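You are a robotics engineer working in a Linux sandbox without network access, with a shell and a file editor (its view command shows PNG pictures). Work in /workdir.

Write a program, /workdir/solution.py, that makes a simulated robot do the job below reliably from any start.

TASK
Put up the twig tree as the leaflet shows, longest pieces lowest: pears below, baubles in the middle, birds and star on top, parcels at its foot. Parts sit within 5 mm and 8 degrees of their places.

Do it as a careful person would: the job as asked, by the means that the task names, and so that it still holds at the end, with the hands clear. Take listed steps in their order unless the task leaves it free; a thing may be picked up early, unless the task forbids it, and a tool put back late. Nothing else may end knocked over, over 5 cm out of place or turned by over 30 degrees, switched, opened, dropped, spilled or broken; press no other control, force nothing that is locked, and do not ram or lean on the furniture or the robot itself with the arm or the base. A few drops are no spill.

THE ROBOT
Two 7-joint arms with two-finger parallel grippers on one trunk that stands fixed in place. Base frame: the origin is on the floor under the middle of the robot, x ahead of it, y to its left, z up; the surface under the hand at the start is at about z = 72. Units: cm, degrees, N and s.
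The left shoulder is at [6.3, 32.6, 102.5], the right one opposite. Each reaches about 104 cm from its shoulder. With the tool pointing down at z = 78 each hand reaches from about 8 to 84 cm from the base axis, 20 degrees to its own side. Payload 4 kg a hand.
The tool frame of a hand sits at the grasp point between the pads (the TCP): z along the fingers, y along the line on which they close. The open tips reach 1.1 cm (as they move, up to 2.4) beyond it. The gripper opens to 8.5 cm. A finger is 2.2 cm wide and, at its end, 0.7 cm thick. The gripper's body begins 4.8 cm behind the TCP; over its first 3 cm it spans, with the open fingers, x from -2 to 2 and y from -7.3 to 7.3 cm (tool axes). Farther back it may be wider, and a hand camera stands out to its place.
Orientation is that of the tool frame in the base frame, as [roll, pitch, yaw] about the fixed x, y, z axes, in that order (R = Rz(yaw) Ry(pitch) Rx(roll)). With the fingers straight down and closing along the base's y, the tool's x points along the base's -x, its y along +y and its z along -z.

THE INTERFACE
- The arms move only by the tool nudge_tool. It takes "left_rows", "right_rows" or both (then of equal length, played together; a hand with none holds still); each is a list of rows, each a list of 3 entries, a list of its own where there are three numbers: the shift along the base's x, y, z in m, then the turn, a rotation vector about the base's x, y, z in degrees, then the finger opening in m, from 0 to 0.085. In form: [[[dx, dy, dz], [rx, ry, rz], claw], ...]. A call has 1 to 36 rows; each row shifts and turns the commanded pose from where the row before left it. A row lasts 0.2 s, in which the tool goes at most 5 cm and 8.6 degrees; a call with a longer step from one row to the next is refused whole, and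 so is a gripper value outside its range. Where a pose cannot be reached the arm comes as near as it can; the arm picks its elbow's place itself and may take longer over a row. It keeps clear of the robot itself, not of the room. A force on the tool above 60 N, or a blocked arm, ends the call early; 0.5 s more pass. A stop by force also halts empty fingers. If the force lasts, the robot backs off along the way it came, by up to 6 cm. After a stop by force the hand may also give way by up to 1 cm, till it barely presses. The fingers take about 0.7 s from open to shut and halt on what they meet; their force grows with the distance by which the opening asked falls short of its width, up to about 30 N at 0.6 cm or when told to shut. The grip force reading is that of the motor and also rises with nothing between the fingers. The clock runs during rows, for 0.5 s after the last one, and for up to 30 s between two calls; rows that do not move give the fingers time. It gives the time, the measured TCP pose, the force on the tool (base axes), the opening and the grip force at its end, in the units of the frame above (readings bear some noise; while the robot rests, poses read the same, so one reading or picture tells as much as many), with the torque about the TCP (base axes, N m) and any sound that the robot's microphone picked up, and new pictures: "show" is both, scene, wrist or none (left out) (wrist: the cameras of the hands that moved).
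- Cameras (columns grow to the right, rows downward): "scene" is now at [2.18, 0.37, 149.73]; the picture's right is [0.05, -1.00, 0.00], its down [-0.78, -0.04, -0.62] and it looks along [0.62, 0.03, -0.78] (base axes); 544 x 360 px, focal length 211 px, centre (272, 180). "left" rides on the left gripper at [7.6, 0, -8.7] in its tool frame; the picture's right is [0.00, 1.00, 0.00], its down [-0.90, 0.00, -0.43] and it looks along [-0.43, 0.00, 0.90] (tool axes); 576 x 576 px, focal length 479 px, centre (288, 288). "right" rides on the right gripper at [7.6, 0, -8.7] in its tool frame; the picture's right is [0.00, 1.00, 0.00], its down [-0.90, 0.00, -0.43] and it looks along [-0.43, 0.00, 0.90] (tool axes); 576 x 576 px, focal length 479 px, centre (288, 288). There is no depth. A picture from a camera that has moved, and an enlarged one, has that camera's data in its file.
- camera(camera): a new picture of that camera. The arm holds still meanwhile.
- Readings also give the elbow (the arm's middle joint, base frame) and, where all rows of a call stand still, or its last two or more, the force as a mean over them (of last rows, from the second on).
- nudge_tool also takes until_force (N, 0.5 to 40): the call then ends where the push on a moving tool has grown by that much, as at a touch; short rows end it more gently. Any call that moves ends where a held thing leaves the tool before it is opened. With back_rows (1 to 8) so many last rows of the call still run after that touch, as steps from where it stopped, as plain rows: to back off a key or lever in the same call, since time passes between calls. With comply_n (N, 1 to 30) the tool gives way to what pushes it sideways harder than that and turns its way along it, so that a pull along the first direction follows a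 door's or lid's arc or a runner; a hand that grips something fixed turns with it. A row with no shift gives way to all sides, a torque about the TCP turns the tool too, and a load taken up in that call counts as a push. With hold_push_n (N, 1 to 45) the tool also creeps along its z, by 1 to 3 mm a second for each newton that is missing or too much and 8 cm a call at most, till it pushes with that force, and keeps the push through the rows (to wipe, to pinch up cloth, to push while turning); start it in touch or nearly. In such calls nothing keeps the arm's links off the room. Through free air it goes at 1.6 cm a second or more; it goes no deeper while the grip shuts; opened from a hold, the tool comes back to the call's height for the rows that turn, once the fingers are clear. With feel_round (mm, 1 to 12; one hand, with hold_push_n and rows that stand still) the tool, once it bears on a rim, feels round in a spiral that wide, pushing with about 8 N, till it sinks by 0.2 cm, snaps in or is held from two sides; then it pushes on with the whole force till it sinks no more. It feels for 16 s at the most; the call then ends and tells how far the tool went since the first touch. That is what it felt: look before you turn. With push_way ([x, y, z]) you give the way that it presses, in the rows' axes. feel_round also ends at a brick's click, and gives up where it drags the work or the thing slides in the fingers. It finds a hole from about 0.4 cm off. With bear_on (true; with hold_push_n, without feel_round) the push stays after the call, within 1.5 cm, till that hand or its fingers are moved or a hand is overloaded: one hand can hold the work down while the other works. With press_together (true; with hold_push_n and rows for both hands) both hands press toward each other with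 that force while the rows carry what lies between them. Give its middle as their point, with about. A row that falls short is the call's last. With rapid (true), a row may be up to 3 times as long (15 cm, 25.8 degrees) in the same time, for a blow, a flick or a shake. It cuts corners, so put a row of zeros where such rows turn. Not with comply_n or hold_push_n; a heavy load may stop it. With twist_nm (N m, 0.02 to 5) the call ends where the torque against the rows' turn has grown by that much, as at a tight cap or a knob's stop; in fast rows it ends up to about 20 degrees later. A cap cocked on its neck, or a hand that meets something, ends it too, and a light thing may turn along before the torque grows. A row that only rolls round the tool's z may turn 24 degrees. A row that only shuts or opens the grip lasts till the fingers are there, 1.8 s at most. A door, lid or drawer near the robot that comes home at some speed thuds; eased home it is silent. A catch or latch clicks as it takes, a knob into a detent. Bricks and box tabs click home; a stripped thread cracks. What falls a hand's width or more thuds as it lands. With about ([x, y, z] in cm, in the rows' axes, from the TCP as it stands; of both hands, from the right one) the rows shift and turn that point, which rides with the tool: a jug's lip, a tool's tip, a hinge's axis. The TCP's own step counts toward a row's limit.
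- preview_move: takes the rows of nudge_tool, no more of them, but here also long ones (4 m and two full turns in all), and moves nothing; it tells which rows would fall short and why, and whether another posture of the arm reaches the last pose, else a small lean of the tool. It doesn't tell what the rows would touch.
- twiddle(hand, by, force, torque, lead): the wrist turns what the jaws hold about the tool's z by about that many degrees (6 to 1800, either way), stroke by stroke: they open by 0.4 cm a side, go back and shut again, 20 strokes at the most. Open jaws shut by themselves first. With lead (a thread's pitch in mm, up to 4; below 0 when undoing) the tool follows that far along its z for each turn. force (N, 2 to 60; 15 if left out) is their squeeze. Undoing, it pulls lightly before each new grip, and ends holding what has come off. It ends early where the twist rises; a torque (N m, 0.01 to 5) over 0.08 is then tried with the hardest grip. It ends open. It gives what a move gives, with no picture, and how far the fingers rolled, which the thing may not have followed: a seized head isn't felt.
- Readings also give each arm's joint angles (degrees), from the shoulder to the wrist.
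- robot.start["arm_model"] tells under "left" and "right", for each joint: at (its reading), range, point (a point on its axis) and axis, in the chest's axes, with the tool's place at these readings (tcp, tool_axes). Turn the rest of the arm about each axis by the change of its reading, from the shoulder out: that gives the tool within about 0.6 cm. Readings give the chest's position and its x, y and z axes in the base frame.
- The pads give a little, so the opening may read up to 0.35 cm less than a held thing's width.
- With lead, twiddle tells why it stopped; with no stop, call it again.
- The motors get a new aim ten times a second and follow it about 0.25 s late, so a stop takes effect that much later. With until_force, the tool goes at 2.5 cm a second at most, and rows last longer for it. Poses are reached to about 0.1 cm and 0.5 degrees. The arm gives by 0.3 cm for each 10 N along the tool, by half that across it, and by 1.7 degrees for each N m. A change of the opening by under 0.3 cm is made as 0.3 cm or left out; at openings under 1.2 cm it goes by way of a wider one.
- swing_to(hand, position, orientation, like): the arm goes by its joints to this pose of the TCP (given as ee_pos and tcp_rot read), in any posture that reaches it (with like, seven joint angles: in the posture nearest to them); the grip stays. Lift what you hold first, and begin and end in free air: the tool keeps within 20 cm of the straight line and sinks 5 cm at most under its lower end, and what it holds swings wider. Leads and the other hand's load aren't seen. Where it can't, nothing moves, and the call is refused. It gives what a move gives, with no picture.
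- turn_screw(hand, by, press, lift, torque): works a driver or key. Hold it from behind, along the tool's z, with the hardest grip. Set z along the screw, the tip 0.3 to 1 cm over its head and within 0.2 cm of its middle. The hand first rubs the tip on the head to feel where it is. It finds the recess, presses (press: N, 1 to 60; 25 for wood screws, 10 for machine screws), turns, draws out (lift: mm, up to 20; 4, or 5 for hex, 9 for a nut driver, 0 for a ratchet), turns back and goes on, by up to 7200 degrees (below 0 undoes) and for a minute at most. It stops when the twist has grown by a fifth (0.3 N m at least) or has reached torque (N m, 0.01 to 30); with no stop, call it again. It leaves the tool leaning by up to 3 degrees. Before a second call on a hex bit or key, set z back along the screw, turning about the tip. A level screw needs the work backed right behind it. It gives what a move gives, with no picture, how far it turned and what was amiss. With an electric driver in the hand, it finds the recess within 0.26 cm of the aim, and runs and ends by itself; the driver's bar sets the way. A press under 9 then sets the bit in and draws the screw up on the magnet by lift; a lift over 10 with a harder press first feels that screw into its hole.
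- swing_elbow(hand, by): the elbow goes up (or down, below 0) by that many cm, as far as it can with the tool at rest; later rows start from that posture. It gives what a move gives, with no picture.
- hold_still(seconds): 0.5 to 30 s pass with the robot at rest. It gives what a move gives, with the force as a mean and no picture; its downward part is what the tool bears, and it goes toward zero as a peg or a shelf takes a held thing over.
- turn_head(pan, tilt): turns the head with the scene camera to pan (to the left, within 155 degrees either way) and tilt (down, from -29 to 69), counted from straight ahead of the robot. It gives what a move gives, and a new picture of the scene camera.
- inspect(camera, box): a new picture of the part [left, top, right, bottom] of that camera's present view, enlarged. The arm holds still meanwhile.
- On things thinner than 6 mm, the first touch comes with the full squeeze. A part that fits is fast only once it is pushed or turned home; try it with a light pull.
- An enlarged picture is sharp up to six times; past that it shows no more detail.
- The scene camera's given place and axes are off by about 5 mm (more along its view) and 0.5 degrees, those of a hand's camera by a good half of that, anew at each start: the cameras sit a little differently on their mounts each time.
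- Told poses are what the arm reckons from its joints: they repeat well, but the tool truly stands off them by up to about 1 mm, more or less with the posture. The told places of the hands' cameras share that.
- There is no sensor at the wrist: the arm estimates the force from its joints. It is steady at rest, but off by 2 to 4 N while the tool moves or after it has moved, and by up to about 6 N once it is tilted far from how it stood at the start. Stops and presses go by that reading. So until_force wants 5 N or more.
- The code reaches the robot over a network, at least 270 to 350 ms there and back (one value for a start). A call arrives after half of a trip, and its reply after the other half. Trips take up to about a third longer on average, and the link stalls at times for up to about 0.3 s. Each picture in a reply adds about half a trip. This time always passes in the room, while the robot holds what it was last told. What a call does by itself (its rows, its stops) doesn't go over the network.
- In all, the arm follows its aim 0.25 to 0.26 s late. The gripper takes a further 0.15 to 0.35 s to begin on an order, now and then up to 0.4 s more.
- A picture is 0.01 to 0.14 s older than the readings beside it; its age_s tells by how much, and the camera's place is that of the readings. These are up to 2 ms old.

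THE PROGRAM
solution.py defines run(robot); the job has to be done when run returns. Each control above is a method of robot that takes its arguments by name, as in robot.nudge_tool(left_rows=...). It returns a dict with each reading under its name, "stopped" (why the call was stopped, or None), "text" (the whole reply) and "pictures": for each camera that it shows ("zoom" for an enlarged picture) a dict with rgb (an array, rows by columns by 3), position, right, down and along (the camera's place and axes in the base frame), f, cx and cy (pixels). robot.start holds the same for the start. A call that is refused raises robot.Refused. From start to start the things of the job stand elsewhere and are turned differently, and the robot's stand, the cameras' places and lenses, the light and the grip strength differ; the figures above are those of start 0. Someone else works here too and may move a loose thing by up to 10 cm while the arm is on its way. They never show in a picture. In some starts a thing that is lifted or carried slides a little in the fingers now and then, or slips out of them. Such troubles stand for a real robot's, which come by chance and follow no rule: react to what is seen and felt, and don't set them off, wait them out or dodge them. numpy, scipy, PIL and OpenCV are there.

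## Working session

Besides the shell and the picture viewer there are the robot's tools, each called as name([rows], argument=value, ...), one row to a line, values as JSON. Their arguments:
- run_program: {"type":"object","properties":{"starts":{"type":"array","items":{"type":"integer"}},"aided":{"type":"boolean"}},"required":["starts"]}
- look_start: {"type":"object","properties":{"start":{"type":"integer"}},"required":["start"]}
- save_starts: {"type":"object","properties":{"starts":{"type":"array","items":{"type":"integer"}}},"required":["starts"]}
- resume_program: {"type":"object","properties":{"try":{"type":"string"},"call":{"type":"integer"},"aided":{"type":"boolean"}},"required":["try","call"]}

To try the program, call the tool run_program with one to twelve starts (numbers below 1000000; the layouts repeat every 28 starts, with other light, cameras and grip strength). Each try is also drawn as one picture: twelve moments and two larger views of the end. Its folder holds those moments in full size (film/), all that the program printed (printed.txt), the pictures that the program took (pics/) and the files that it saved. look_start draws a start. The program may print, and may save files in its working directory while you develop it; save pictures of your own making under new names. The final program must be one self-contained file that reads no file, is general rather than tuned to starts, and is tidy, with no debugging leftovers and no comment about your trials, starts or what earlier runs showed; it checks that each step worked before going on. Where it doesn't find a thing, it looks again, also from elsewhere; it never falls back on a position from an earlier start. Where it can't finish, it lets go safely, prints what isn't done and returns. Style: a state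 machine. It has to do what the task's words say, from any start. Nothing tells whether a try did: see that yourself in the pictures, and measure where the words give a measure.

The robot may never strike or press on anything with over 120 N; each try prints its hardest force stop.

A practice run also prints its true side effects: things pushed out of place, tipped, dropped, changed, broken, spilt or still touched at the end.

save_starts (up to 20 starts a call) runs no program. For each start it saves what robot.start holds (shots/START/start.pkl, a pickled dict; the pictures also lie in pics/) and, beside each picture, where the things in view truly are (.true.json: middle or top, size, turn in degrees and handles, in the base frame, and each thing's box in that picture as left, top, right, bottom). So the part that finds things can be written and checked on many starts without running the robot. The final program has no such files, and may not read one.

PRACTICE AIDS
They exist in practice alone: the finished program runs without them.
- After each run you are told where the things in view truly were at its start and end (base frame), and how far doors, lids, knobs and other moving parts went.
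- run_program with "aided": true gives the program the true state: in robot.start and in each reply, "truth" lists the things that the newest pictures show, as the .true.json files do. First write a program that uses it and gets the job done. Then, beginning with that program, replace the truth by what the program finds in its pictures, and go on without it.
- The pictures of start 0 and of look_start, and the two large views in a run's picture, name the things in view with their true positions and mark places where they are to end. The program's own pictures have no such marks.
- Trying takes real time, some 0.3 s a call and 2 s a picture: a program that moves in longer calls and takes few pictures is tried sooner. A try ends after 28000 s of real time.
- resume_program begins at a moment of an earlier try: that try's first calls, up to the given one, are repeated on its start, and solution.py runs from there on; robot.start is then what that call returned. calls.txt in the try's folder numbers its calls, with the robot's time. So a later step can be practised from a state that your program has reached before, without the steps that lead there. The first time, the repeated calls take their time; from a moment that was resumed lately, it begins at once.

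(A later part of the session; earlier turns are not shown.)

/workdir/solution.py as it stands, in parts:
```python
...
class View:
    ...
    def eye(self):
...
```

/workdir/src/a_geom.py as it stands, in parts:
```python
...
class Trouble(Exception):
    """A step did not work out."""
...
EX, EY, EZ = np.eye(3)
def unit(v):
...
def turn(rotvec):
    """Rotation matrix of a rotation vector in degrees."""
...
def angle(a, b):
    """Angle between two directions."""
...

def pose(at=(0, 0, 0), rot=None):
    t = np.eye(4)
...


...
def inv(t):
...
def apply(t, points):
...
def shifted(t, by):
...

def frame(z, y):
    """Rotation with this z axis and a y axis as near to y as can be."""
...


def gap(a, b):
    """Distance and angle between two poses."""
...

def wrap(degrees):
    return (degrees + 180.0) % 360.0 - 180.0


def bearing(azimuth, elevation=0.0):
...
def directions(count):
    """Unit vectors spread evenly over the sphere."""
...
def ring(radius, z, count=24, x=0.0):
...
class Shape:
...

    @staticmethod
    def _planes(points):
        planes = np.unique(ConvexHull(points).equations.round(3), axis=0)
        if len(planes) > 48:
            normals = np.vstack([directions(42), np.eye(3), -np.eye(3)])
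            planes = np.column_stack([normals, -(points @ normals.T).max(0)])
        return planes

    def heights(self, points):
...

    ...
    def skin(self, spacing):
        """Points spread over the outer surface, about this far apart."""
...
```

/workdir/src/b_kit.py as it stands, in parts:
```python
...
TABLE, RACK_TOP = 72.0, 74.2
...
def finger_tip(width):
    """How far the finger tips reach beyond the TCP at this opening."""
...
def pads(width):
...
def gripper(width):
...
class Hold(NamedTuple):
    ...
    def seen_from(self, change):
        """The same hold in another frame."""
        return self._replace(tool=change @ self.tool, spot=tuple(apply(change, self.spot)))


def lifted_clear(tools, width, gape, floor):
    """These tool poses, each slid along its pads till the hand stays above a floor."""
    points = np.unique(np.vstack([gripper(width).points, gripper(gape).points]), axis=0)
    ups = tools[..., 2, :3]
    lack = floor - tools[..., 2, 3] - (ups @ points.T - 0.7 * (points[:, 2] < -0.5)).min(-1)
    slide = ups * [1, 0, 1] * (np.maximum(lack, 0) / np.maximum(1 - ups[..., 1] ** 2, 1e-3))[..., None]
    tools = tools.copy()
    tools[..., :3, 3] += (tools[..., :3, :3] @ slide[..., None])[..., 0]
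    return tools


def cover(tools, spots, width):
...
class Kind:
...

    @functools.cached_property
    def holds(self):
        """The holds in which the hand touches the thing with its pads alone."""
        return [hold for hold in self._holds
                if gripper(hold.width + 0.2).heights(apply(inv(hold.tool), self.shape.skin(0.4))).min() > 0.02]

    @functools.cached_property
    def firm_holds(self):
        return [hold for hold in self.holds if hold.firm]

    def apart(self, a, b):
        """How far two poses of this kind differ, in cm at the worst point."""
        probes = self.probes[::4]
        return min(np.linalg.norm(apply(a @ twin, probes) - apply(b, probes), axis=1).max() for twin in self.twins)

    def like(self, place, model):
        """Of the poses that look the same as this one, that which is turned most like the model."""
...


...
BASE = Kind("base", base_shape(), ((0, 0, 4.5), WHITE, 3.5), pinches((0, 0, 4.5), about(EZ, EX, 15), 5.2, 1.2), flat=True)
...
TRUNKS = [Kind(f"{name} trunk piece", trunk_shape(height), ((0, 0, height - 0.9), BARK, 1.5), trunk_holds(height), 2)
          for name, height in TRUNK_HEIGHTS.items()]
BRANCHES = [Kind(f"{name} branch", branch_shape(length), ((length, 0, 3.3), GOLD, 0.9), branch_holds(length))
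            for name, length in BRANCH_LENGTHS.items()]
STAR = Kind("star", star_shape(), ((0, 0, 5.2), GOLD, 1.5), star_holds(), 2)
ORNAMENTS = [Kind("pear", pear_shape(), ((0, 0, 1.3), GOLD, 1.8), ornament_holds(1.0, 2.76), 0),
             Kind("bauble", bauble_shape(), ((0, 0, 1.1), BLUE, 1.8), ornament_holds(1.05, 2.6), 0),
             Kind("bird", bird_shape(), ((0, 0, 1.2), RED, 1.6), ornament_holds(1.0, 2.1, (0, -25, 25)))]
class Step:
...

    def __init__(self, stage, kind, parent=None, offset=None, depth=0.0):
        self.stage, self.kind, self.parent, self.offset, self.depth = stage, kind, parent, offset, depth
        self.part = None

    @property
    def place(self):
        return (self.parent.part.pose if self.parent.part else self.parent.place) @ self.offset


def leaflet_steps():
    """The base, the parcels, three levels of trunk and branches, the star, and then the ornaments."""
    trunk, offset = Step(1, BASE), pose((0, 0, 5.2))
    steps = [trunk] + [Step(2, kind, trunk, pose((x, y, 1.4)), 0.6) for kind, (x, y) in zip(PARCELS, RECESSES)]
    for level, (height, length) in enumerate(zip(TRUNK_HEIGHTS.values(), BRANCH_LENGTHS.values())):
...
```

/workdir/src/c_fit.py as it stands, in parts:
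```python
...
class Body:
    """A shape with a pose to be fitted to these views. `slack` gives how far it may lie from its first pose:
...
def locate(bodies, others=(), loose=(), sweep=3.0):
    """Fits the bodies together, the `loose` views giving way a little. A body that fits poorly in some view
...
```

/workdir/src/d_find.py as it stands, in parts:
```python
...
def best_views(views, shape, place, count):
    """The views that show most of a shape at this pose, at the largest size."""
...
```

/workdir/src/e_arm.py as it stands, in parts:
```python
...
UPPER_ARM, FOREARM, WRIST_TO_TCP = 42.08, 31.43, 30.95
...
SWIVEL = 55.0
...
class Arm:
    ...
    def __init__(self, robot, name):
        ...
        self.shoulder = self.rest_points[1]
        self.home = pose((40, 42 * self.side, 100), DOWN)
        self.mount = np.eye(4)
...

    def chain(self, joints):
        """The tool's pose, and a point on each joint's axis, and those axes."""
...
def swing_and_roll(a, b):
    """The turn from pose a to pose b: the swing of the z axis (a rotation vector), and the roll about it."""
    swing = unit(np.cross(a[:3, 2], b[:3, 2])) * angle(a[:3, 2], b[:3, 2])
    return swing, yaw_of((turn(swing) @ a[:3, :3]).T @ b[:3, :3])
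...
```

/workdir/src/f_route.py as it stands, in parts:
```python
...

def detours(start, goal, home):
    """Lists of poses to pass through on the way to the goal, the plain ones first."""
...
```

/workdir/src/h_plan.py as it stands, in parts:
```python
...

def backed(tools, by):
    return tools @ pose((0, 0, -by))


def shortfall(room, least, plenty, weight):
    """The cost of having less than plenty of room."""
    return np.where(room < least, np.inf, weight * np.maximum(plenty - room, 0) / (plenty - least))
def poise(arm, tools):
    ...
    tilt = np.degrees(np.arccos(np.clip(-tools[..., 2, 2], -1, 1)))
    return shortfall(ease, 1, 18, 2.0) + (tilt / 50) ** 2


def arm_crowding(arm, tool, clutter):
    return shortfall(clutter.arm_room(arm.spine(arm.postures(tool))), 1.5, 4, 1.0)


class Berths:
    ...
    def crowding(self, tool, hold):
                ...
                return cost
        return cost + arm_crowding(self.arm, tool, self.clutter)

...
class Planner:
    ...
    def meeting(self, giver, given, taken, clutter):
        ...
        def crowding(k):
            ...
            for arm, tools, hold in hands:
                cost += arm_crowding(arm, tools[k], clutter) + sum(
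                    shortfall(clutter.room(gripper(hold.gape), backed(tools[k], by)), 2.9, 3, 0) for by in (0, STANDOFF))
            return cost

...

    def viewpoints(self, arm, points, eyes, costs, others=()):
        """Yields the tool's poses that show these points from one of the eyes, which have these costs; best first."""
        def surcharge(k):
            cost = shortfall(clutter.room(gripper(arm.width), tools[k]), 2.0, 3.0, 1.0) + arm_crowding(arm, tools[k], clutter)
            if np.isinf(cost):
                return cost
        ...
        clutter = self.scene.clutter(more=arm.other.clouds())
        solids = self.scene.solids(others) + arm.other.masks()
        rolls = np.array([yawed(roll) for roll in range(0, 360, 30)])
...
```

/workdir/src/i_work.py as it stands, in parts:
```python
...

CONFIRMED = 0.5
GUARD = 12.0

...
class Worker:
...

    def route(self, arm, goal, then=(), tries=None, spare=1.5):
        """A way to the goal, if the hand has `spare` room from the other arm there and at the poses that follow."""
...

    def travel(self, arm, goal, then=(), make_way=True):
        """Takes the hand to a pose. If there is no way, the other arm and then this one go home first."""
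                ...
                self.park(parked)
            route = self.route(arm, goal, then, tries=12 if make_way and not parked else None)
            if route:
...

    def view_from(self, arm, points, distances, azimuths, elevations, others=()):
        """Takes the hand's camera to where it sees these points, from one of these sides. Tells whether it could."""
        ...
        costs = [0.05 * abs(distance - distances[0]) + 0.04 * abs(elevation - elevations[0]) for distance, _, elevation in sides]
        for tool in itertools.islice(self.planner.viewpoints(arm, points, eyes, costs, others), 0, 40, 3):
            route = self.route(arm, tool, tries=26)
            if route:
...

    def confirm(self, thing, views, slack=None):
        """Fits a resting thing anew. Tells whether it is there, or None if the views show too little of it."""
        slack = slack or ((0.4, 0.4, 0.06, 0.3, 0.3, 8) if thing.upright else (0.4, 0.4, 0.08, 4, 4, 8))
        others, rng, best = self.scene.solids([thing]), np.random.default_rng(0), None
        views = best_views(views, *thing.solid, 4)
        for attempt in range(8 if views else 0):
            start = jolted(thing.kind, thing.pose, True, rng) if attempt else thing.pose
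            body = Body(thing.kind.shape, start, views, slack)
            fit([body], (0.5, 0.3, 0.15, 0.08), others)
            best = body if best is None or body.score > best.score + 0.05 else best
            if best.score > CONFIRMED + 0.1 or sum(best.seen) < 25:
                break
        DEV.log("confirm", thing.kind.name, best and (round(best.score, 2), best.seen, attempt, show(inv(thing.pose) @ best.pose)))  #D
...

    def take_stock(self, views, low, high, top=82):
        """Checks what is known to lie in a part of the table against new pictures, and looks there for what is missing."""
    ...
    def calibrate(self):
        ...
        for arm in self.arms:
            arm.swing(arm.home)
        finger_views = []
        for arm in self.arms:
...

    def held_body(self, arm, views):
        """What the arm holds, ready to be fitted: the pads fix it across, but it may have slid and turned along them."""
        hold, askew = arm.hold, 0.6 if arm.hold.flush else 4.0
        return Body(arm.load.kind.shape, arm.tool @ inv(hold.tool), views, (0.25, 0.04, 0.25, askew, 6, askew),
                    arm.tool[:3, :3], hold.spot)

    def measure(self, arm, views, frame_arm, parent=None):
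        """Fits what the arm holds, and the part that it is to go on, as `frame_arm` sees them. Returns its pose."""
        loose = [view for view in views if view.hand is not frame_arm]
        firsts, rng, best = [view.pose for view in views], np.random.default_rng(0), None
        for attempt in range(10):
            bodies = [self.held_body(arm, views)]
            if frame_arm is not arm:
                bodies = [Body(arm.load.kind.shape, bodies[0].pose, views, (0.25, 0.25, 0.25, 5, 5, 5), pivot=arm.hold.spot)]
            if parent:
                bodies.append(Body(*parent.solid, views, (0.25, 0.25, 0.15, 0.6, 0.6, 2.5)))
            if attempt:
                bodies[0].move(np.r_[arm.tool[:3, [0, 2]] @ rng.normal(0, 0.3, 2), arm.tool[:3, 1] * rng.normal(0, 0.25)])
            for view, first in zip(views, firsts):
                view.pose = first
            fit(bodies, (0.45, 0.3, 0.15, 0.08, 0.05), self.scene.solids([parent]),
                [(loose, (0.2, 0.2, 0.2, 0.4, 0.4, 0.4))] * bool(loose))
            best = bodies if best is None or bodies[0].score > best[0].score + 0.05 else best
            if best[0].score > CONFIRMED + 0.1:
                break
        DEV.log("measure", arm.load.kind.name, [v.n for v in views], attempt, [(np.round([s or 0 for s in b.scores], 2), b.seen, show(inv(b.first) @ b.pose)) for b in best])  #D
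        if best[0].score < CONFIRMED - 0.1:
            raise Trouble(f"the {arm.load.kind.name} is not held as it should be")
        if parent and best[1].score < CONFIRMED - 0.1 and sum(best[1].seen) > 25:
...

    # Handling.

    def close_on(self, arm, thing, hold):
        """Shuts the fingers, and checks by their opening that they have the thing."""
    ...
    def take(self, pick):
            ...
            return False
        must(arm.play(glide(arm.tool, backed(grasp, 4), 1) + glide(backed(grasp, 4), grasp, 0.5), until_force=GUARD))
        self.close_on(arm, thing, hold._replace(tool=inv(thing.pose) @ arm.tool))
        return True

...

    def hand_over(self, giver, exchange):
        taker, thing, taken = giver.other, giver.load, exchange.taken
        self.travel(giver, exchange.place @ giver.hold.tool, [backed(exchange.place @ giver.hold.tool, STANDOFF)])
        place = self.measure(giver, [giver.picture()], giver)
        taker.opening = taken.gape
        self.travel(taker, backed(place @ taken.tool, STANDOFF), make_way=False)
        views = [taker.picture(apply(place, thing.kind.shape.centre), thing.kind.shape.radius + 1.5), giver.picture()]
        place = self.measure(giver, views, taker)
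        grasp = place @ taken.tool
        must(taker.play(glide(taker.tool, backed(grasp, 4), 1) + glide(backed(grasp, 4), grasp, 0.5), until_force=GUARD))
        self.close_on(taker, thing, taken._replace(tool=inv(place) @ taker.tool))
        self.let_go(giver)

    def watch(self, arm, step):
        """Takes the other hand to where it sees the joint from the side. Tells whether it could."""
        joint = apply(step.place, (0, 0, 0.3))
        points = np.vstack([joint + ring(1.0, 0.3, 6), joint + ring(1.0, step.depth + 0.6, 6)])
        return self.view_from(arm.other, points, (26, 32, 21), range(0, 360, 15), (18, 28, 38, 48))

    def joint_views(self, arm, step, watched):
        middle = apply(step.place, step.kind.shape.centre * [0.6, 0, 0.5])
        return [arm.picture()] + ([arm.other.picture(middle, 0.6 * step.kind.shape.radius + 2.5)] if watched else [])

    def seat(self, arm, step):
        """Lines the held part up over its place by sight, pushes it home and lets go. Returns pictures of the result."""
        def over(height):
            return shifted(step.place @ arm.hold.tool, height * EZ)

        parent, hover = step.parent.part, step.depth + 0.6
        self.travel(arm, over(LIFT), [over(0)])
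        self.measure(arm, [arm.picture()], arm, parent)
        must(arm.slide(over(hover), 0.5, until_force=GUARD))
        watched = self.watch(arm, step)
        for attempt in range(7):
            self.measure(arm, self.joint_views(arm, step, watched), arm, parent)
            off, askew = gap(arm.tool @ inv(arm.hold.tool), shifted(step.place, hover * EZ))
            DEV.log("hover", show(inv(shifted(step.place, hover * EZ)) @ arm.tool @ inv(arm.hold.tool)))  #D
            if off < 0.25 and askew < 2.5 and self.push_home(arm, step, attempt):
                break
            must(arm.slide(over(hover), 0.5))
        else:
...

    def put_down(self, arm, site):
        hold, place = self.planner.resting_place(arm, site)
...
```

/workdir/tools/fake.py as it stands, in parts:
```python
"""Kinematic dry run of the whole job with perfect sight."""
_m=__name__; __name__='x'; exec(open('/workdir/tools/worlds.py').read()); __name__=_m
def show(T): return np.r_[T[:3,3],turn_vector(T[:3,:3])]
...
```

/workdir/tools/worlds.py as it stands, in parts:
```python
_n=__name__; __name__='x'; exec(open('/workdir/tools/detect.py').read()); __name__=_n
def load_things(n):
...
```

```bash
cd /workdir && python3 - <<'E'
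def sub(f,a,b):
    s=open(f).read(); assert s.count(a)==1,(f,a,s.count(a)); open(f,'w').write(s.replace(a,b))
f='src/f_route.py'
s=open(f).read(); s=s[:s.index('def detours(')]+'''class Router:
    """Finds a way for an arm to a goal. A route is a list of legs, each a posture to set out from and a path."""

    def __init__(self, arm, goal, clutter):
        self.arm, self.start, self.goal, self.clutter = arm, arm.tool, goal, clutter
        self.ends = [(end, max(clutter.hand_room(arm, end), -1)) for end in (arm.tool, goal)]
        self.arm_need = min(1.0, clutter.arm_room(arm.spine(arm.joints)) - 0.3)
        self._lines = {}

    def line(self, a, b):
        """The straight path between two poses, rolling so that the last joint keeps off its stop; None if it is blocked."""
        def clear(tool):
            need = min(room - 0.2 * abs(room) + (gap(tool, end)[0] / 14) ** 3 for end, room in self.ends)
            return self.clutter.hand_room(arm, tool) > min(need, 1.5) - 0.03

        arm, key = self.arm, a.tobytes() + b.tobytes()
        if key not in self._lines:
            rolls = arm.postures([a, b])[:, 6]
            if a is self.start:
                rolls[0] = arm.joints[6]
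            laps = round((arm.side * (rolls[1] - rolls[0]) - swing_and_roll(a, b)[1]) / 360)
            path = glide(a, b, laps=laps)
            within_reach = joint_room(arm.postures(path) * [1, 1, 1, 1, 1, 1, 0]).min() > -12
            self._lines[key] = path if within_reach and all(map(clear, glide(a, b, 2.0, 6, laps))) else None
        return self._lines[key]

    def detours(self):
        """Lists of poses to pass through, the plain ones first."""
        def raised(end, z, back):
            inward = unit((centre - end[:3, 3]) * [1, 1, 0])
            return shifted(end, back * inward + max(z - end[2, 3], 0) * EZ)

        start, goal, rng = self.start, self.goal, np.random.default_rng(0)
        centre, top = np.array([40, 30 * self.arm.side, 100]), max(start[2, 3], goal[2, 3])
        yield []
        for z, back in ((top, 0), (top + 5, 0), (top + 10, 0), (top + 5, 10), (top + 16, 5), (top + 10, 20), (106, 12)):
            first, last = raised(start, z, back), raised(goal, z, back)
            yield from ([first], [last], [first, last])
        moves = [far * way for way in [EZ, *directions(40)[:24]] for far in (7, 16)]
        firsts = [way for way in [backed(start, 8)] + [shifted(start, by) for by in moves] if self.line(start, way)]
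        lasts = [way for way in [backed(goal, 8)] + [shifted(goal, by) for by in moves] if self.line(way, goal)]
        for k in range(240 if firsts and lasts else 0):
            first, last = firsts[rng.integers(len(firsts))], lasts[rng.integers(len(lasts))]
            middle = centre + rng.uniform(-1, 1, 3) * [14, 30, 12]
            yield [[first, last], [first, pose(middle, start[:3, :3]), pose(middle, goal[:3, :3]), last],
                   [first, raised(first, *rng.uniform((95, 0), (114, 15))), raised(last, *rng.uniform((95, 0), (114, 15))), last],
                   [first, pose(middle, DOWN @ turn(EZ * rng.uniform(-180, 180))), last]][k % 4]

    def leg(self, joints, tool, path):
        """A posture at this pose from which the arm follows the path well, and the posture at its end; or None."""
        arm, ways = self.arm, []
        swivel = arm.swivel(joints)
        for wanted in (None, SWIVEL, 80, 35):
            start = joints
            if wanted and abs(wanted - swivel) > 10 and swivel > 0:
                guess = joints + wrap(arm.postures(tool, wanted) - arm.postures(tool, swivel))
                start = (arm.follow(guess, [tool] * 2) or [None])[-1]
            elif wanted:
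                continue
            postures = start is not None and arm.follow(start, path)
            if postures and all(self.clutter.arm_room(arm.spine(q)) > self.arm_need for q in [start] + postures[::-2]):
                ways.append((max(abs(arm.swivel(q) - SWIVEL) for q in postures[::-3]), start, postures[-1]))
                if ways[-1][0] < 28:
                    break
        stray, start, end = min(ways, key=lambda way: way[0], default=(np.inf, None, None))
        return (None if start is joints else start, end) if stray < max(46, abs(swivel - SWIVEL) + 3) else None

    def route(self, then=(), tries=None):
        """A route from whose end the arm can go on through the poses `then`; or None. Its last leg has no path."""
        onward = [tool for a, b in zip([self.goal, *then], then) for tool in glide(a, b)] or [self.goal]
        for between in itertools.islice(self.detours(), tries):
            corners = [self.start] + [c for c in between if min(max(gap(c, end)) for end, _ in self.ends) > 0.01] + [self.goal]
            if not all(self.line(a, b) for a, b in zip(corners, corners[1:])):
                continue
            joints, legs = self.arm.joints, []
            for tool, path in zip(corners, [*map(self.line, corners, corners[1:]), onward]):
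                leg = self.leg(joints, tool, path)
                if not leg:
                    break
                legs.append((leg[0], [] if path is onward else path))
                joints = leg[1]
            else:
                return legs
        return None
'''
open(f,'w').write(s)
sub('src/a_geom.py','''def frame(z, y):''','''def backed(tools, by):
    """These poses, drawn back along their z axes."""
    return tools @ pose((0, 0, -by))


def frame(z, y):''')
f='src/h_plan.py'
sub(f,'''def backed(tools, by):
    return tools @ pose((0, 0, -by))


''','')
sub(f,'''    return shortfall(ease, 1, 18, 2.0) + (tilt / 50) ** 2
''','''    across = arm.side * backed(tools, WRIST_TO_TCP / 2)[..., 1, 3]
    return shortfall(ease, 1, 18, 2.0) + (tilt / 50) ** 2 + shortfall(across, -42, -12, 1.5)
''')
sub(f,'''def arm_crowding(arm, tool, clutter):
    return shortfall(clutter.arm_room(arm.spine(arm.postures(tool))), 1.5, 4, 1.0)
''','''def arm_crowding(arm, tools, clutter):
    return shortfall(min(clutter.arm_room(arm.spine(joints)) for joints in arm.postures(tools)), 1.5, 4, 1.0)
''')
sub(f,'return cost + arm_crowding(self.arm, tool, self.clutter)','return cost + arm_crowding(self.arm, [tool, backed(tool, STANDOFF)], self.clutter)')
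sub(f,'''                cost += arm_crowding(arm, tools[k], clutter) + sum(
                    shortfall(clutter.room(gripper(hold.gape), backed(tools[k], by)), 2.9, 3, 0) for by in (0, STANDOFF))
''','''                passed = [tools[k], backed(tools[k], STANDOFF)]
                cost += arm_crowding(arm, passed, clutter)
                cost += shortfall(min(clutter.room(gripper(hold.gape), tool) for tool in passed), 2.9, 3, 0)
''')
sub(f,'+ arm_crowding(arm, tools[k], clutter)\n','+ arm_crowding(arm, [tools[k]], clutter)\n')
sub('src/e_arm.py','self.home = pose((40, 42 * self.side, 100), DOWN)','self.home = pose((36, 54 * self.side, 106), turn(EY * -12) @ DOWN)')
f='src/i_work.py'
s=open(f).read(); a=s.index('    def route(self, arm'); b=s.index('    def travel(')
s=s[:a]+'''    def route(self, arm, goal, then=(), tries=None):
        """A way to the goal, if the other arm leaves the hand room there and at the pose that follows."""
        other = Clutter(arm.other.clouds(), free=True)
        if min(other.hand_room(arm, tool) for tool in [goal, *then[:1]]) < 1.5:
            return None
        return Router(arm, goal, self.scene.clutter(more=arm.other.clouds())).route(then, tries)

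    def drive(self, arm, route):
        """Goes along a route, with a rest at each corner. The elbow is swung where a leg asks for it."""
        path = []
        for posture, leg in route:
            if path and (posture is not None or not leg):
                must(arm.play(path))
                DEV.log("drive", arm.name, len(path), gap(arm.tool, path[-1]), arm.joints, round(arm.swivel(arm.joints)))  #D
                off, askew = gap(arm.tool, path[-1])
                if off > 0.8 or askew > 3:
                    raise Trouble(f"the {arm.name} arm fell short of its aim")
                path = []
            if posture is not None:
                arm.set_elbow(posture)
            path += path[-1:] + leg

'''+s[b:]
s=s.replace('route = self.route(arm, goal, then, tries=12 if make_way and not parked else None)','route = self.route(arm, goal, then, tries=22 if make_way and not parked else None)').replace('route = self.route(arm, tool, tries=26)','route = self.route(arm, tool, tries=22)')
open(f,'w').write(s)
E
cat > exp/h.py <<'E'
exec(open('/workdir/tools/load.py').read())
a=ARMS['left']
for p,t in (((36,54,106),-12),((34,54,106),0),((32,56,106),-15),((36,54,106),-25)):
    T=pose(p,turn(EY*t)@DOWN); q=a.postures(T); print(p,t,q.round(0),a.ease(T).round(0),a.chain(q)[1][[3,5]].round(0).tolist())
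E
python3 exp/h.py
```

```text
(36, 54, 106) -12 [-109.   36. -110.  104.   35.   78.  174.] -7.0 [[-3.0, 56.0, 137.0], [28.0, 52.0, 137.0]]
(34, 54, 106) 0 [ -98.   37. -103.   98.   35.   91.  172.] -8.0 [[1.0, 57.0, 137.0], [32.0, 52.0, 138.0]]
(32, 56, 106) -15 [-123.   36. -114.  108.   31.   74. -176.] -5.0 [[-8.0, 52.0, 137.0], [23.0, 54.0, 137.0]]
(36, 54, 106) -25 [-126.   36. -117.  114.   32.   61. -179.] -1.0 [[-10.0, 52.0, 137.0], [22.0, 52.0, 135.0]]
```

```bash
cd /workdir && cat > exp/h.py <<'E'
exec(open('/workdir/tools/load.py').read())
for a in ARMS.values():
  for p,t,y in (((40,54,104),-8,90),((40,54,104),-8,-90),((40,54,104),-8,60),((40,54,104),-8,-60)):
    T=pose(np.multiply(p,[1,a.side,1]),turn(EY*t)@turn(EZ*y*a.side)@DOWN); q=a.postures(T); print(a.name,p,t,y,q.round(0),a.ease(T).round(0),a.chain(q)[1][[3,5]].round(0).tolist(),apply(T,CAMERA[:3,3]).round(0))
E
python3 exp/h.py
```

```text
left (40, 54, 104) -8 90 [-93.  38. -99.  99.  39.  80.  80.] 28.0 [[3.0, 58.0, 136.0], [34.0, 52.0, 135.0]] [ 39.  46. 113.]
left (40, 54, 104) -8 -90 [ -93.   38.  -99.   99.   39.   80. -100.] 28.0 [[3.0, 58.0, 136.0], [34.0, 52.0, 135.0]] [ 39.  62. 113.]
left (40, 54, 104) -8 60 [-93.  38. -99.  99.  39.  80. 110.] 28.0 [[3.0, 58.0, 136.0], [34.0, 52.0, 135.0]] [ 35.  47. 112.]
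left (40, 54, 104) -8 -60 [ -93.   38.  -99.   99.   39.   80. -130.] 28.0 [[3.0, 58.0, 136.0], [34.0, 52.0, 135.0]] [ 35.  61. 112.]
right (40, 54, 104) -8 90 [-93.  38. -99.  99.  39.  81.  80.] 28.0 [[4.0, -58.0, 136.0], [34.0, -52.0, 135.0]] [ 39. -46. 113.]
right (40, 54, 104) -8 -90 [ -93.   38.  -99.   99.   39.   81. -100.] 28.0 [[4.0, -58.0, 136.0], [34.0, -52.0, 135.0]] [ 39. -62. 113.]
right (40, 54, 104) -8 60 [-93.  38. -99.  99.  39.  81. 110.] 28.0 [[4.0, -58.0, 136.0], [34.0, -52.0, 135.0]] [ 35. -47. 112.]
right (40, 54, 104) -8 -60 [ -93.   38.  -99.   99.   39.   81. -130.] 28.0 [[4.0, -58.0, 136.0], [34.0, -52.0, 135.0]] [ 35. -61. 112.]
```

```bash
cd /workdir && python3 - <<'E'
def sub(f,a,b):
    s=open(f).read(); assert s.count(a)==1,(f,a,s.count(a)); open(f,'w').write(s.replace(a,b))
def span(f,a,b,new):
    s=open(f).read(); i=s.index(a); j=s.index(b,i) if b else len(s); open(f,'w').write(s[:i]+new+s[j:])
sub('src/e_arm.py','self.home = pose((36, 54 * self.side, 106), turn(EY * -12) @ DOWN)','self.home = pose((40, 54 * self.side, 104), turn(EY * -8) @ turn(EZ * -90 * self.side) @ DOWN)')
sub('src/a_geom.py','''def pose(at''','''def swing_between(a, b):
    """The rotation vector of the least turn that takes direction a to direction b."""
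    return unit(np.cross(a, b) + 1e-9 * np.cross(a, (0.6, 0.8, 0))) * angle(a, b)


def pose(at''')
sub('src/a_geom.py','''def wrap(degrees)''','''def levelled(t, pivot=(0, 0, 0)):
    """The pose, set upright about one of its points."""
    return pose(apply(t, pivot), turn(swing_between(t[:3, 2], EZ)) @ t[:3, :3]) @ pose(-np.array(pivot, float))


def wrap(degrees)''')
sub('src/e_arm.py','swing = unit(np.cross(a[:3, 2], b[:3, 2])) * angle(a[:3, 2], b[:3, 2])','swing = swing_between(a[:3, 2], b[:3, 2])')
f='src/b_kit.py'
sub(f,'''        return self._replace(tool=change @ self.tool, spot=tuple(apply(change, self.spot)))
''','''        return self._replace(tool=change @ self.tool, spot=tuple(apply(change, self.spot)))

    def found_at(self, tool):
        """The hold once the tool is known to be here on the thing. The spot moves along to the middle of the pads."""
        middle, across = apply(tool, (0, 0, finger_tip(self.width) - 0.6)), tool[:3, 1]
        return self._replace(tool=tool, spot=tuple(middle + (self.spot - middle) @ across * across))

    def squared(self):
        """The tool's pose as the pads enforce it: the spot midway between them, and flat faces flat on them."""
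        rot = self.tool[:3, :3]
        if self.flush:
            rot = turn(swing_between(rot[:, 1], np.round(rot[:, 1]))) @ rot
        return pose(self.spot - rot @ (apply(inv(self.tool), self.spot) * [1, 0, 1]), rot)
''')
sub(f,'''    def apart(self, a, b):''','''    @functools.cached_property
    def rests(self):
        """Turns in which it rests steadily on the table: on its foot, or else on the sides that let it lie lowest."""
        points = self.shape.firm_points
        if points[:, 2].min() > -0.01:
            return [np.eye(4)]
        solids = [self.shape.solids[k] for k in self.shape.firm]
        middle = np.average([solid.mean(0) for solid in solids], 0, [ConvexHull(solid).volume for solid in solids])
        faces, downs = ConvexHull(points - middle).equations, []
        for *down, height in faces[np.argsort(-faces[:, 3])]:
            steady = (faces[:, :3] @ down * -height + faces[:, 3]).max() < 1e-3
            if steady and all(angle(down, other) > 40 for other in downs):
                downs.append(down)
        return [pose(rot=turn(swing_between(down, -EZ))) for down in downs[:3]]

    def apart(self, a, b):''')
sub(f,'''        return (self.parent.part.pose if self.parent.part else self.parent.place) @ self.offset
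''','''        return levelled((self.parent.part.pose if self.parent.part else self.parent.place) @ self.offset)

    def takes(self, place):
        """Whether a part at this pose sits in its place."""
        off, askew = gap(self.kind.like(place, self.place), self.place)
        return off < 0.35 and askew < 6.5
''')
f='src/i_work.py'
sub(f,'''            arm.swing(arm.home)
        finger_views''','''            arm.swing(pose((40, 42 * arm.side, 100), DOWN))
        finger_views''')
span(f,'    def confirm(self','    def take_stock','''    def confirm(self, thing, views, slack=None):
        """Fits a resting thing anew. Tells whether it is there, or None if the views show too little of it."""
        slack = slack or ((0.4, 0.4, 0.06, 0.3, 0.3, 8) if thing.upright else (0.4, 0.4, 0.08, 4, 4, 8))
        body = Body(*thing.solid, best_views(views, *thing.solid, 4), slack)
        locate([body], self.scene.solids([thing]))
        if body.seen < GLIMPSE:
            return None
        if body.score > CONFIRMED:
            thing.pose = thing.kind.like(body.pose, thing.pose)
        return body.score > CONFIRMED

''')
sub(f,'CONFIRMED = 0.5\n','CONFIRMED, DOUBTFUL, GLIMPSE = 0.5, 0.4, 25\n')
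span(f,'    def held_body(self','    # Handling.','''    def held_body(self, arm, views):
        """What the arm holds, ready to be fitted: the pads fix it across, but it may have slid and turned along them."""
        if not arm.holds_on():
            raise Trouble(f"the {arm.load.kind.name} has slipped out")
        across, askew = (0.04, 0.6) if arm.hold.flush else (0.08, 5.0)
        return Body(arm.load.kind.shape, arm.tool @ inv(arm.hold.squared()), views, (0.25, across, 0.25, askew, 6, askew),
                    arm.tool[:3, :3], arm.hold.spot)

    @staticmethod
    def bearer_body(step, views):
        """The part that a step's part goes on, ready to be fitted. The joints below it leave it some play."""
        bearer, joint = step.parent.part, step.offset[:3, 3]
        slack = (0.25, 0.25, 0.1, 0.4, 0.4, 2) if bearer.kind is BASE else (0.3, 0.3, 0.15, 1, 1, 3)
        return Body(bearer.kind.shape, levelled(bearer.pose, joint), views, slack, pivot=joint)

    def measure(self, arm, views, step=None):
        """Finds how a part sits in the arm's hand and, for a step, where its place is. Tells whether the part fits well."""
        bodies = [self.held_body(arm, views)] + ([self.bearer_body(step, views)] if step else [])
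        locate(bodies, self.scene.solids([step and step.parent.part]), [view for view in views if view.hand is not arm])
        if step and bodies[1].score > DOUBTFUL:
            step.parent.part.pose = bodies[1].pose
        elif step and bodies[1].seen > 2 * GLIMPSE:
            raise Astray(step.parent.part)
        if bodies[0].score > DOUBTFUL:
            arm.hold = arm.hold.found_at(inv(arm.load.kind.like(bodies[0].pose, bodies[0].first)) @ arm.tool)
        return bodies[0].score > DOUBTFUL

''')
sub(f,'''        self.close_on(arm, thing, hold._replace(tool=inv(thing.pose) @ arm.tool))
        return True''','''        self.close_on(arm, thing, hold.found_at(inv(thing.pose) @ grasp))
        return True''')
span(f,'    def hand_over(self','    def put_down(','''    def hand_over(self, giver, exchange):
        taker, thing, taken = giver.other, giver.load, exchange.taken
        shape, meeting = thing.kind.shape, exchange.place @ giver.hold.tool
        self.travel(giver, meeting, [backed(meeting, STANDOFF)])
        self.measure(giver, [giver.picture()])
        taker.opening = taken.gape
        planned = giver.load_pose @ taken.tool
        self.travel(taker, backed(planned, STANDOFF), make_way=False)
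        views = [taker.picture(apply(giver.load_pose, shape.centre), shape.radius + 1.5), giver.picture()]
        body = Body(shape, giver.load_pose, views, (0.25, 0.25, 0.25, 5, 5, 5), pivot=giver.hold.spot)
        locate([body], self.scene.solids(), views[1:])
        if body.score < DOUBTFUL or not giver.holds_on():
            raise Trouble(f"the {thing.kind.name} is not held as it should be")
        place = thing.kind.like(body.pose, body.first)
        giver.hold = giver.hold.found_at(inv(place) @ views[1].pose @ inv(CAMERA @ giver.mount))
        grasp = place @ taken.tool
        giving_hand = Clutter([(apply(place @ giver.hold.tool, gripper(giver.width).skin(0.6)), 0.0)], free=True)
        if min(giving_hand.room(gripper(taken.gape), backed(grasp, by)) for by in (0, 2, 4)) < 0.1:
            raise Trouble(f"the {thing.kind.name} has moved too close to the fingers that hold it")
        self.close_in(taker, grasp)
        self.close_on(taker, thing, taken)
        self.let_go(giver)

    def watch(self, arm, step):
        """Takes the other hand to where it sees the joint from the side. Tells whether it could."""
        joint = apply(step.place, (0, 0, 0.3))
        points = np.vstack([joint + ring(1.0, 0.3, 6), joint + ring(1.0, step.depth + 0.6, 6)])
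        own_sight = unit(joint - (arm.tool @ CAMERA)[:3, 3])
        return self.view_from(arm.other, points, (26, 32, 21), range(0, 360, 15), (18, 28, 38, 48), own_sight)

    @staticmethod
    def joint_views(arm, step, watched):
        middle = apply(step.place, step.kind.shape.centre * [0.6, 0, 0.5])
        return [arm.picture()] + ([arm.other.picture(middle, 0.6 * step.kind.shape.radius + 2.5)] if watched else [])

    def seat(self, arm, step):
        """Lines the held part up over its place by sight, pushes it home and lets go. Returns pictures of the result."""
        def over(height):
            return shifted(step.place @ arm.hold.tool, height * EZ)

        def off_by(height):
            return gap(arm.load_pose, shifted(step.place, height * EZ))

        part, hover, misses = arm.load, step.depth + 0.6, 0
        self.travel(arm, over(LIFT), [over(0)])
        self.measure(arm, [arm.picture()], step)
        must(arm.slide(over(hover), 0.5, until_force=GUARD))
        watched = self.watch(arm, step)
        for _ in range(8):
            if not self.measure(arm, self.joint_views(arm, step, watched), step):
                raise Trouble(f"the {part.kind.name} is not held as it should be")
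            off, askew = off_by(hover)
            DEV.log("hover", show(inv(shifted(step.place, hover * EZ)) @ arm.load_pose))  #D
            if self.scene.clutter().room(gripper(arm.hold.gape), over(0), table=False) < -0.05:
                raise Trouble(f"the {part.kind.name} has slid so that the fingers would not fit in")
            if off < 0.25 and askew < 2.5:
                home = self.push_home(arm, step, feel=misses > 0)
                if home and self.measure(arm, self.joint_views(arm, step, watched), step) and off_by(0)[0] < 0.25:
                    break
                misses += 1
                must(arm.slide(shifted(arm.tool, (over(hover) - arm.tool)[2, 3] * EZ), 0.4))
            must(arm.slide(over(hover), 0.5))
        else:
            raise Trouble(f"the {part.kind.name} does not go in")
        part.pose, part.upright = arm.load_pose, True
        self.scene.things.append(part)
        self.let_go(arm, 5)
        return self.joint_views(arm, step, watched)

    @staticmethod
    def push_home(arm, step, feel):
        """Lowers the held part into its joint; on the rim it may feel round for the hole. Tells whether it went in."""
        seat = step.place @ arm.hold.tool
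        start = shifted(seat, (step.depth + 0.4) * EZ)
        stopped = arm.play([start] * 2 + glide(start, shifted(seat, -0.08 * EZ), 0.2), until_force=8)
        DEV.log("push", stopped, show(inv(step.place) @ arm.load_pose), arm.force)  #D
        if stopped and feel and step.kind not in ORNAMENTS and arm.tool[2, 3] - seat[2, 3] > 0.15:
            arm.play([arm.tool] * 2, hold_push_n=8, feel_round=4, push_way=[0, 0, -1])
            DEV.log("feel", show(inv(step.place) @ arm.load_pose), arm.force, DEV.reply["text"][:300])  #D
        return arm.tool[2, 3] - seat[2, 3] < 0.2

    def sits_right(self, part, step, views):
        """Fits a part, and the one that bears it, to the pictures. Tells whether it sits in its place."""
        bodies = [Body(*part.solid, views, (0.25, 0.25, 0.2, 3, 3, 3), pivot=(0, 0, 0)), self.bearer_body(step, views)]
        locate(bodies, self.scene.solids([part, step.parent.part]), views[1:])
        for thing, body in zip((part, step.parent.part), bodies):
            if body.score > DOUBTFUL:
                thing.pose = thing.kind.like(body.pose, thing.pose)
        DEV.log("SITS", part.kind.name, show(inv(step.place) @ part.kind.like(part.pose, step.place)))  #D
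        return bodies[0].score > DOUBTFUL and step.takes(part.pose)

    def inspect_tree(self):
        """Looks at the tree from all round. What no longer sits in its place is looked for, and counts as loose again."""
        scene = self.scene
        top = max(part.centre[2] for part in scene.tree) + 4
        middle = np.r_[scene.base.pose[:2, 3], (TABLE + top) / 2]
        views = self.views_around(middle, 30, (35, 45, 25, 55))
        if self.confirm(scene.base, views, (0.3, 0.3, 0.1, 0.3, 0.3, 3)) is False:
            self.find_again(scene.base, views, middle[:2] - 22, middle[:2] + 22)
        for step in scene.steps[1:]:
            if step.part:
                step.part.pose = step.kind.like(step.place, step.part.pose)
                there = self.confirm(step.part, views, (0.25, 0.25, 0.2, 2, 2, 3))
                DEV.log("INSPECT", step.kind.name, there, show(inv(step.place) @ step.kind.like(step.part.pose, step.place)))  #D
                step.sound = there is None or there and step.takes(step.part.pose)
        for step in scene.steps[:0:-1]:
            if step.part and not step.sound and not any(above.part and above.parent is step for above in scene.steps):
                step.part = None
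        self.take_stock(views, middle[:2] - 16, middle[:2] + 16, top + 2)

''')
sub(f,'''        must(arm.play(glide(arm.tool, backed(grasp, 4), 1) + glide(backed(grasp, 4), grasp, 0.5), until_force=GUARD))
        self.close_on(arm''','''        self.close_in(arm, grasp)
        self.close_on(arm''')
sub(f,'''    def close_on(self, arm, thing, hold):''','''    @staticmethod
    def close_in(arm, grasp):
        """Brings the open fingers in along their length."""
        near = backed(grasp, 4)
        must(arm.play(glide(arm.tool, near, 1) + glide(near, grasp, 0.5), until_force=GUARD))

    @staticmethod
    def close_on(arm, thing, hold):''')
span(f,'    def view_from(self','        for tool in itertools.islice(self.planner.viewpoints','''    def view_from(self, arm, points, distances, azimuths, elevations, across=(0, 0, 0)):
        """Takes the hand's camera to where it sees these points, from one of these sides (the first are preferred),
        looking across a direction if it can. Tells whether it got there."""
        sides = list(itertools.product(distances, azimuths, elevations))
        eyes = [points.mean(0) + distance * bearing(azimuth, elevation) for distance, azimuth, elevation in sides]
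        costs = [0.05 * abs(distance - distances[0]) + 0.04 * abs(elevation - elevations[0])
                 + 2 * (bearing(azimuth, elevation) @ across) ** 2 for distance, azimuth, elevation in sides]
''')
sub(f,'self.planner.viewpoints(arm, points, eyes, costs, others)','self.planner.viewpoints(arm, points, eyes, costs)')
f='src/e_arm.py'
sub(f,'''    def chain(self, joints):''','''    @property
    def load_pose(self):
        return self.tool @ inv(self.hold.tool)

    def holds_on(self):
        """Whether the fingers are still kept apart by their load."""
        return self.width > max(self.hold.width - 0.6, 0.25)

    def chain(self, joints):''')
f='src/h_plan.py'
sub(f,'def viewpoints(self, arm, points, eyes, costs, others=()):','def viewpoints(self, arm, points, eyes, costs):')
sub(f,'self.scene.solids(others) + arm.other.masks()','self.scene.solids() + arm.other.masks()')
sub('src/b_kit.py','''        self.part = None
''','''        self.part, self.sound = None, True
''')
E
cat > exp/rests.py <<'E'
exec(open('/workdir/tools/worlds.py').read().replace("_n=__name__","_n='q'"))
for k in TRUNKS+BRANCHES+[STAR]:
    seen=[t.pose[2,:3] for n in range(28) for t in load_things(n)[0] if t.kind is k and not t.upright]
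    cl=[]
    for u in seen:
        for c in cl:
            if angle(c[0],u)<20: c.append(u); break
        else: cl.append([u])
    print(k.name,'model',[r[2,:3].round(2).tolist() for r in k.rests],'\n    seen',[(len(c),np.mean(c,0).round(2).tolist()) for c in cl])
E
python3 exp/rests.py
```

```text
long trunk piece model [[0.0, 1.0, 0.01], [0.0, -1.0, 0.01], [-0.0, -0.0, -1.0]] 
    seen [(2, [0.0, 1.0, -0.01])]
medium trunk piece model [[0.0, -1.0, 0.01], [0.0, 1.0, 0.01], [-0.0, -0.0, -1.0]] 
    seen []
short trunk piece model [[0.0, 1.0, 0.0], [0.0, -1.0, 0.0], [-0.0, -0.0, -1.0]] 
    seen []
long branch model [[-0.08, -0.98, 0.2], [-0.08, 0.98, 0.2], [0.33, 0.0, -0.94]] 
    seen [(46, [-0.44, -0.01, 0.9]), (1, [0.48, -0.02, -0.88]), (1, [0.39, 0.92, -0.0]), (2, [-0.37, -0.58, 0.73]), (1, [0.43, 0.73, -0.54]), (1, [-0.06, -0.4, 0.91]), (1, [0.16, -0.99, -0.02])]
medium branch model [[0.0, -1.0, 0.02], [0.0, 1.0, 0.02], [0.41, 0.0, -0.91]] 
    seen [(16, [0.19, -0.98, -0.01]), (28, [-0.49, -0.47, 0.73]), (1, [-0.54, -0.1, 0.83]), (3, [-0.11, -0.02, 0.99]), (2, [-0.08, -0.4, 0.91]), (3, [-0.18, -0.83, 0.52]), (2, [0.13, 0.99, -0.01])]
short branch model [[0.0, -1.0, 0.02], [0.0, 1.0, 0.02], [0.54, 0.0, -0.84]] 
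    seen [(48, [0.16, 0.99, -0.01]), (3, [0.35, -0.92, 0.1]), (2, [0.22, -0.84, -0.5]), (1, [-0.01, -0.36, 0.93]), (1, [-0.67, -0.25, 0.69])]
star model [[-0.09, 0.99, -0.06], [0.09, -0.99, -0.06], [-0.98, 0.0, 0.2]] 
    seen [(1, [-0.16, 0.94, 0.31]), (2, [0.98, -0.0, 0.2]), (1, [0.08, 1.0, -0.05])]
```

```bash
cd /workdir && sed -i 's/        points = self.shape.firm_points\n        if points/XX/' src/b_kit.py && python3 - <<'E'
f='/workdir/src/b_kit.py'; s=open(f).read()
s=s.replace('''        points = self.shape.firm_points
        if points[:, 2]''','''        points, solids = self.shape.points, self.shape.solids
        if points[:, 2]''').replace('''        solids = [self.shape.solids[k] for k in self.shape.firm]
''','').replace('downs[:3]','downs[:5]'); open(f,'w').write(s)
E
python3 exp/rests.py | grep -A1 branch; python3 - <<'E'
exec(open('/workdir/tools/worlds.py').read().replace("_n=__name__","_n='q'"))
for k in BRANCHES:
    L=[(t.pose[2,:3],[apply(t.pose,s)[:,2].min()-72 for s in k.shape.solids]) for n in range(28) for t in load_things(n)[0] if t.kind is k and not t.upright]
    for ref in ([-0.44,0,0.9],[0.19,-.98,0],[-.49,-.47,.73],[.16,.99,0]):
        M=[h for u,h in L if angle(u,ref)<12]
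        if len(M)>5: print(k.name,ref,len(M),np.median(M,0).round(2))
E
```

```text
long branch model [[0.12, 0.99, -0.0], [0.18, -0.74, -0.64], [0.2, -0.98, 0.0], [-0.4, -0.5, 0.77], [0.33, 0.0, -0.94]] 
    seen [(46, [-0.44, -0.01, 0.9]), (1, [0.48, -0.02, -0.88]), (1, [0.39, 0.92, -0.0]), (2, [-0.37, -0.58, 0.73]), (1, [0.43, 0.73, -0.54]), (1, [-0.06, -0.4, 0.91]), (1, [0.16, -0.99, -0.02])]
medium branch model [[0.15, 0.99, -0.0], [0.22, -0.76, -0.61], [0.17, -0.96, 0.21], [-0.52, -0.38, 0.76], [0.41, 0.0, -0.91]] 
    seen [(16, [0.19, -0.98, -0.01]), (28, [-0.49, -0.47, 0.73]), (1, [-0.54, -0.1, 0.83]), (3, [-0.11, -0.02, 0.99]), (2, [-0.08, -0.4, 0.91]), (3, [-0.18, -0.83, 0.52]), (2, [0.13, 0.99, -0.01])]
short branch model [[0.19, 0.98, 0.0], [0.27, -0.79, -0.55], [-0.67, -0.21, 0.71], [0.54, 0.0, -0.84], [1.0, 0.0, 0.0]] 
    seen [(48, [0.16, 0.99, -0.01]), (3, [0.35, -0.92, 0.1]), (2, [0.22, -0.84, -0.5]), (1, [-0.01, -0.36, 0.93]), (1, [-0.67, -0.25, 0.69])]
long branch [-0.44, 0, 0.9] 46 [ 1.28 -0.17  0.16  0.86  0.72 -0.09 -0.1   0.75  0.65 -0.02 -0.11]
medium branch [0.19, -0.98, 0] 16 [-0.05  0.33  1.11  1.55  0.36  0.81  1.26 -0.11 -0.23  1.52  2.96]
medium branch [-0.49, -0.47, 0.73] 28 [ 0.82 -0.17  0.03  0.66  0.6  -0.09 -0.1  -0.15 -0.25  0.11  0.42]
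short branch [0.16, 0.99, 0] 48 [-0.06  0.32  0.58  1.03  0.34  0.58  0.83  0.83  2.25 -0.13 -0.26]
```

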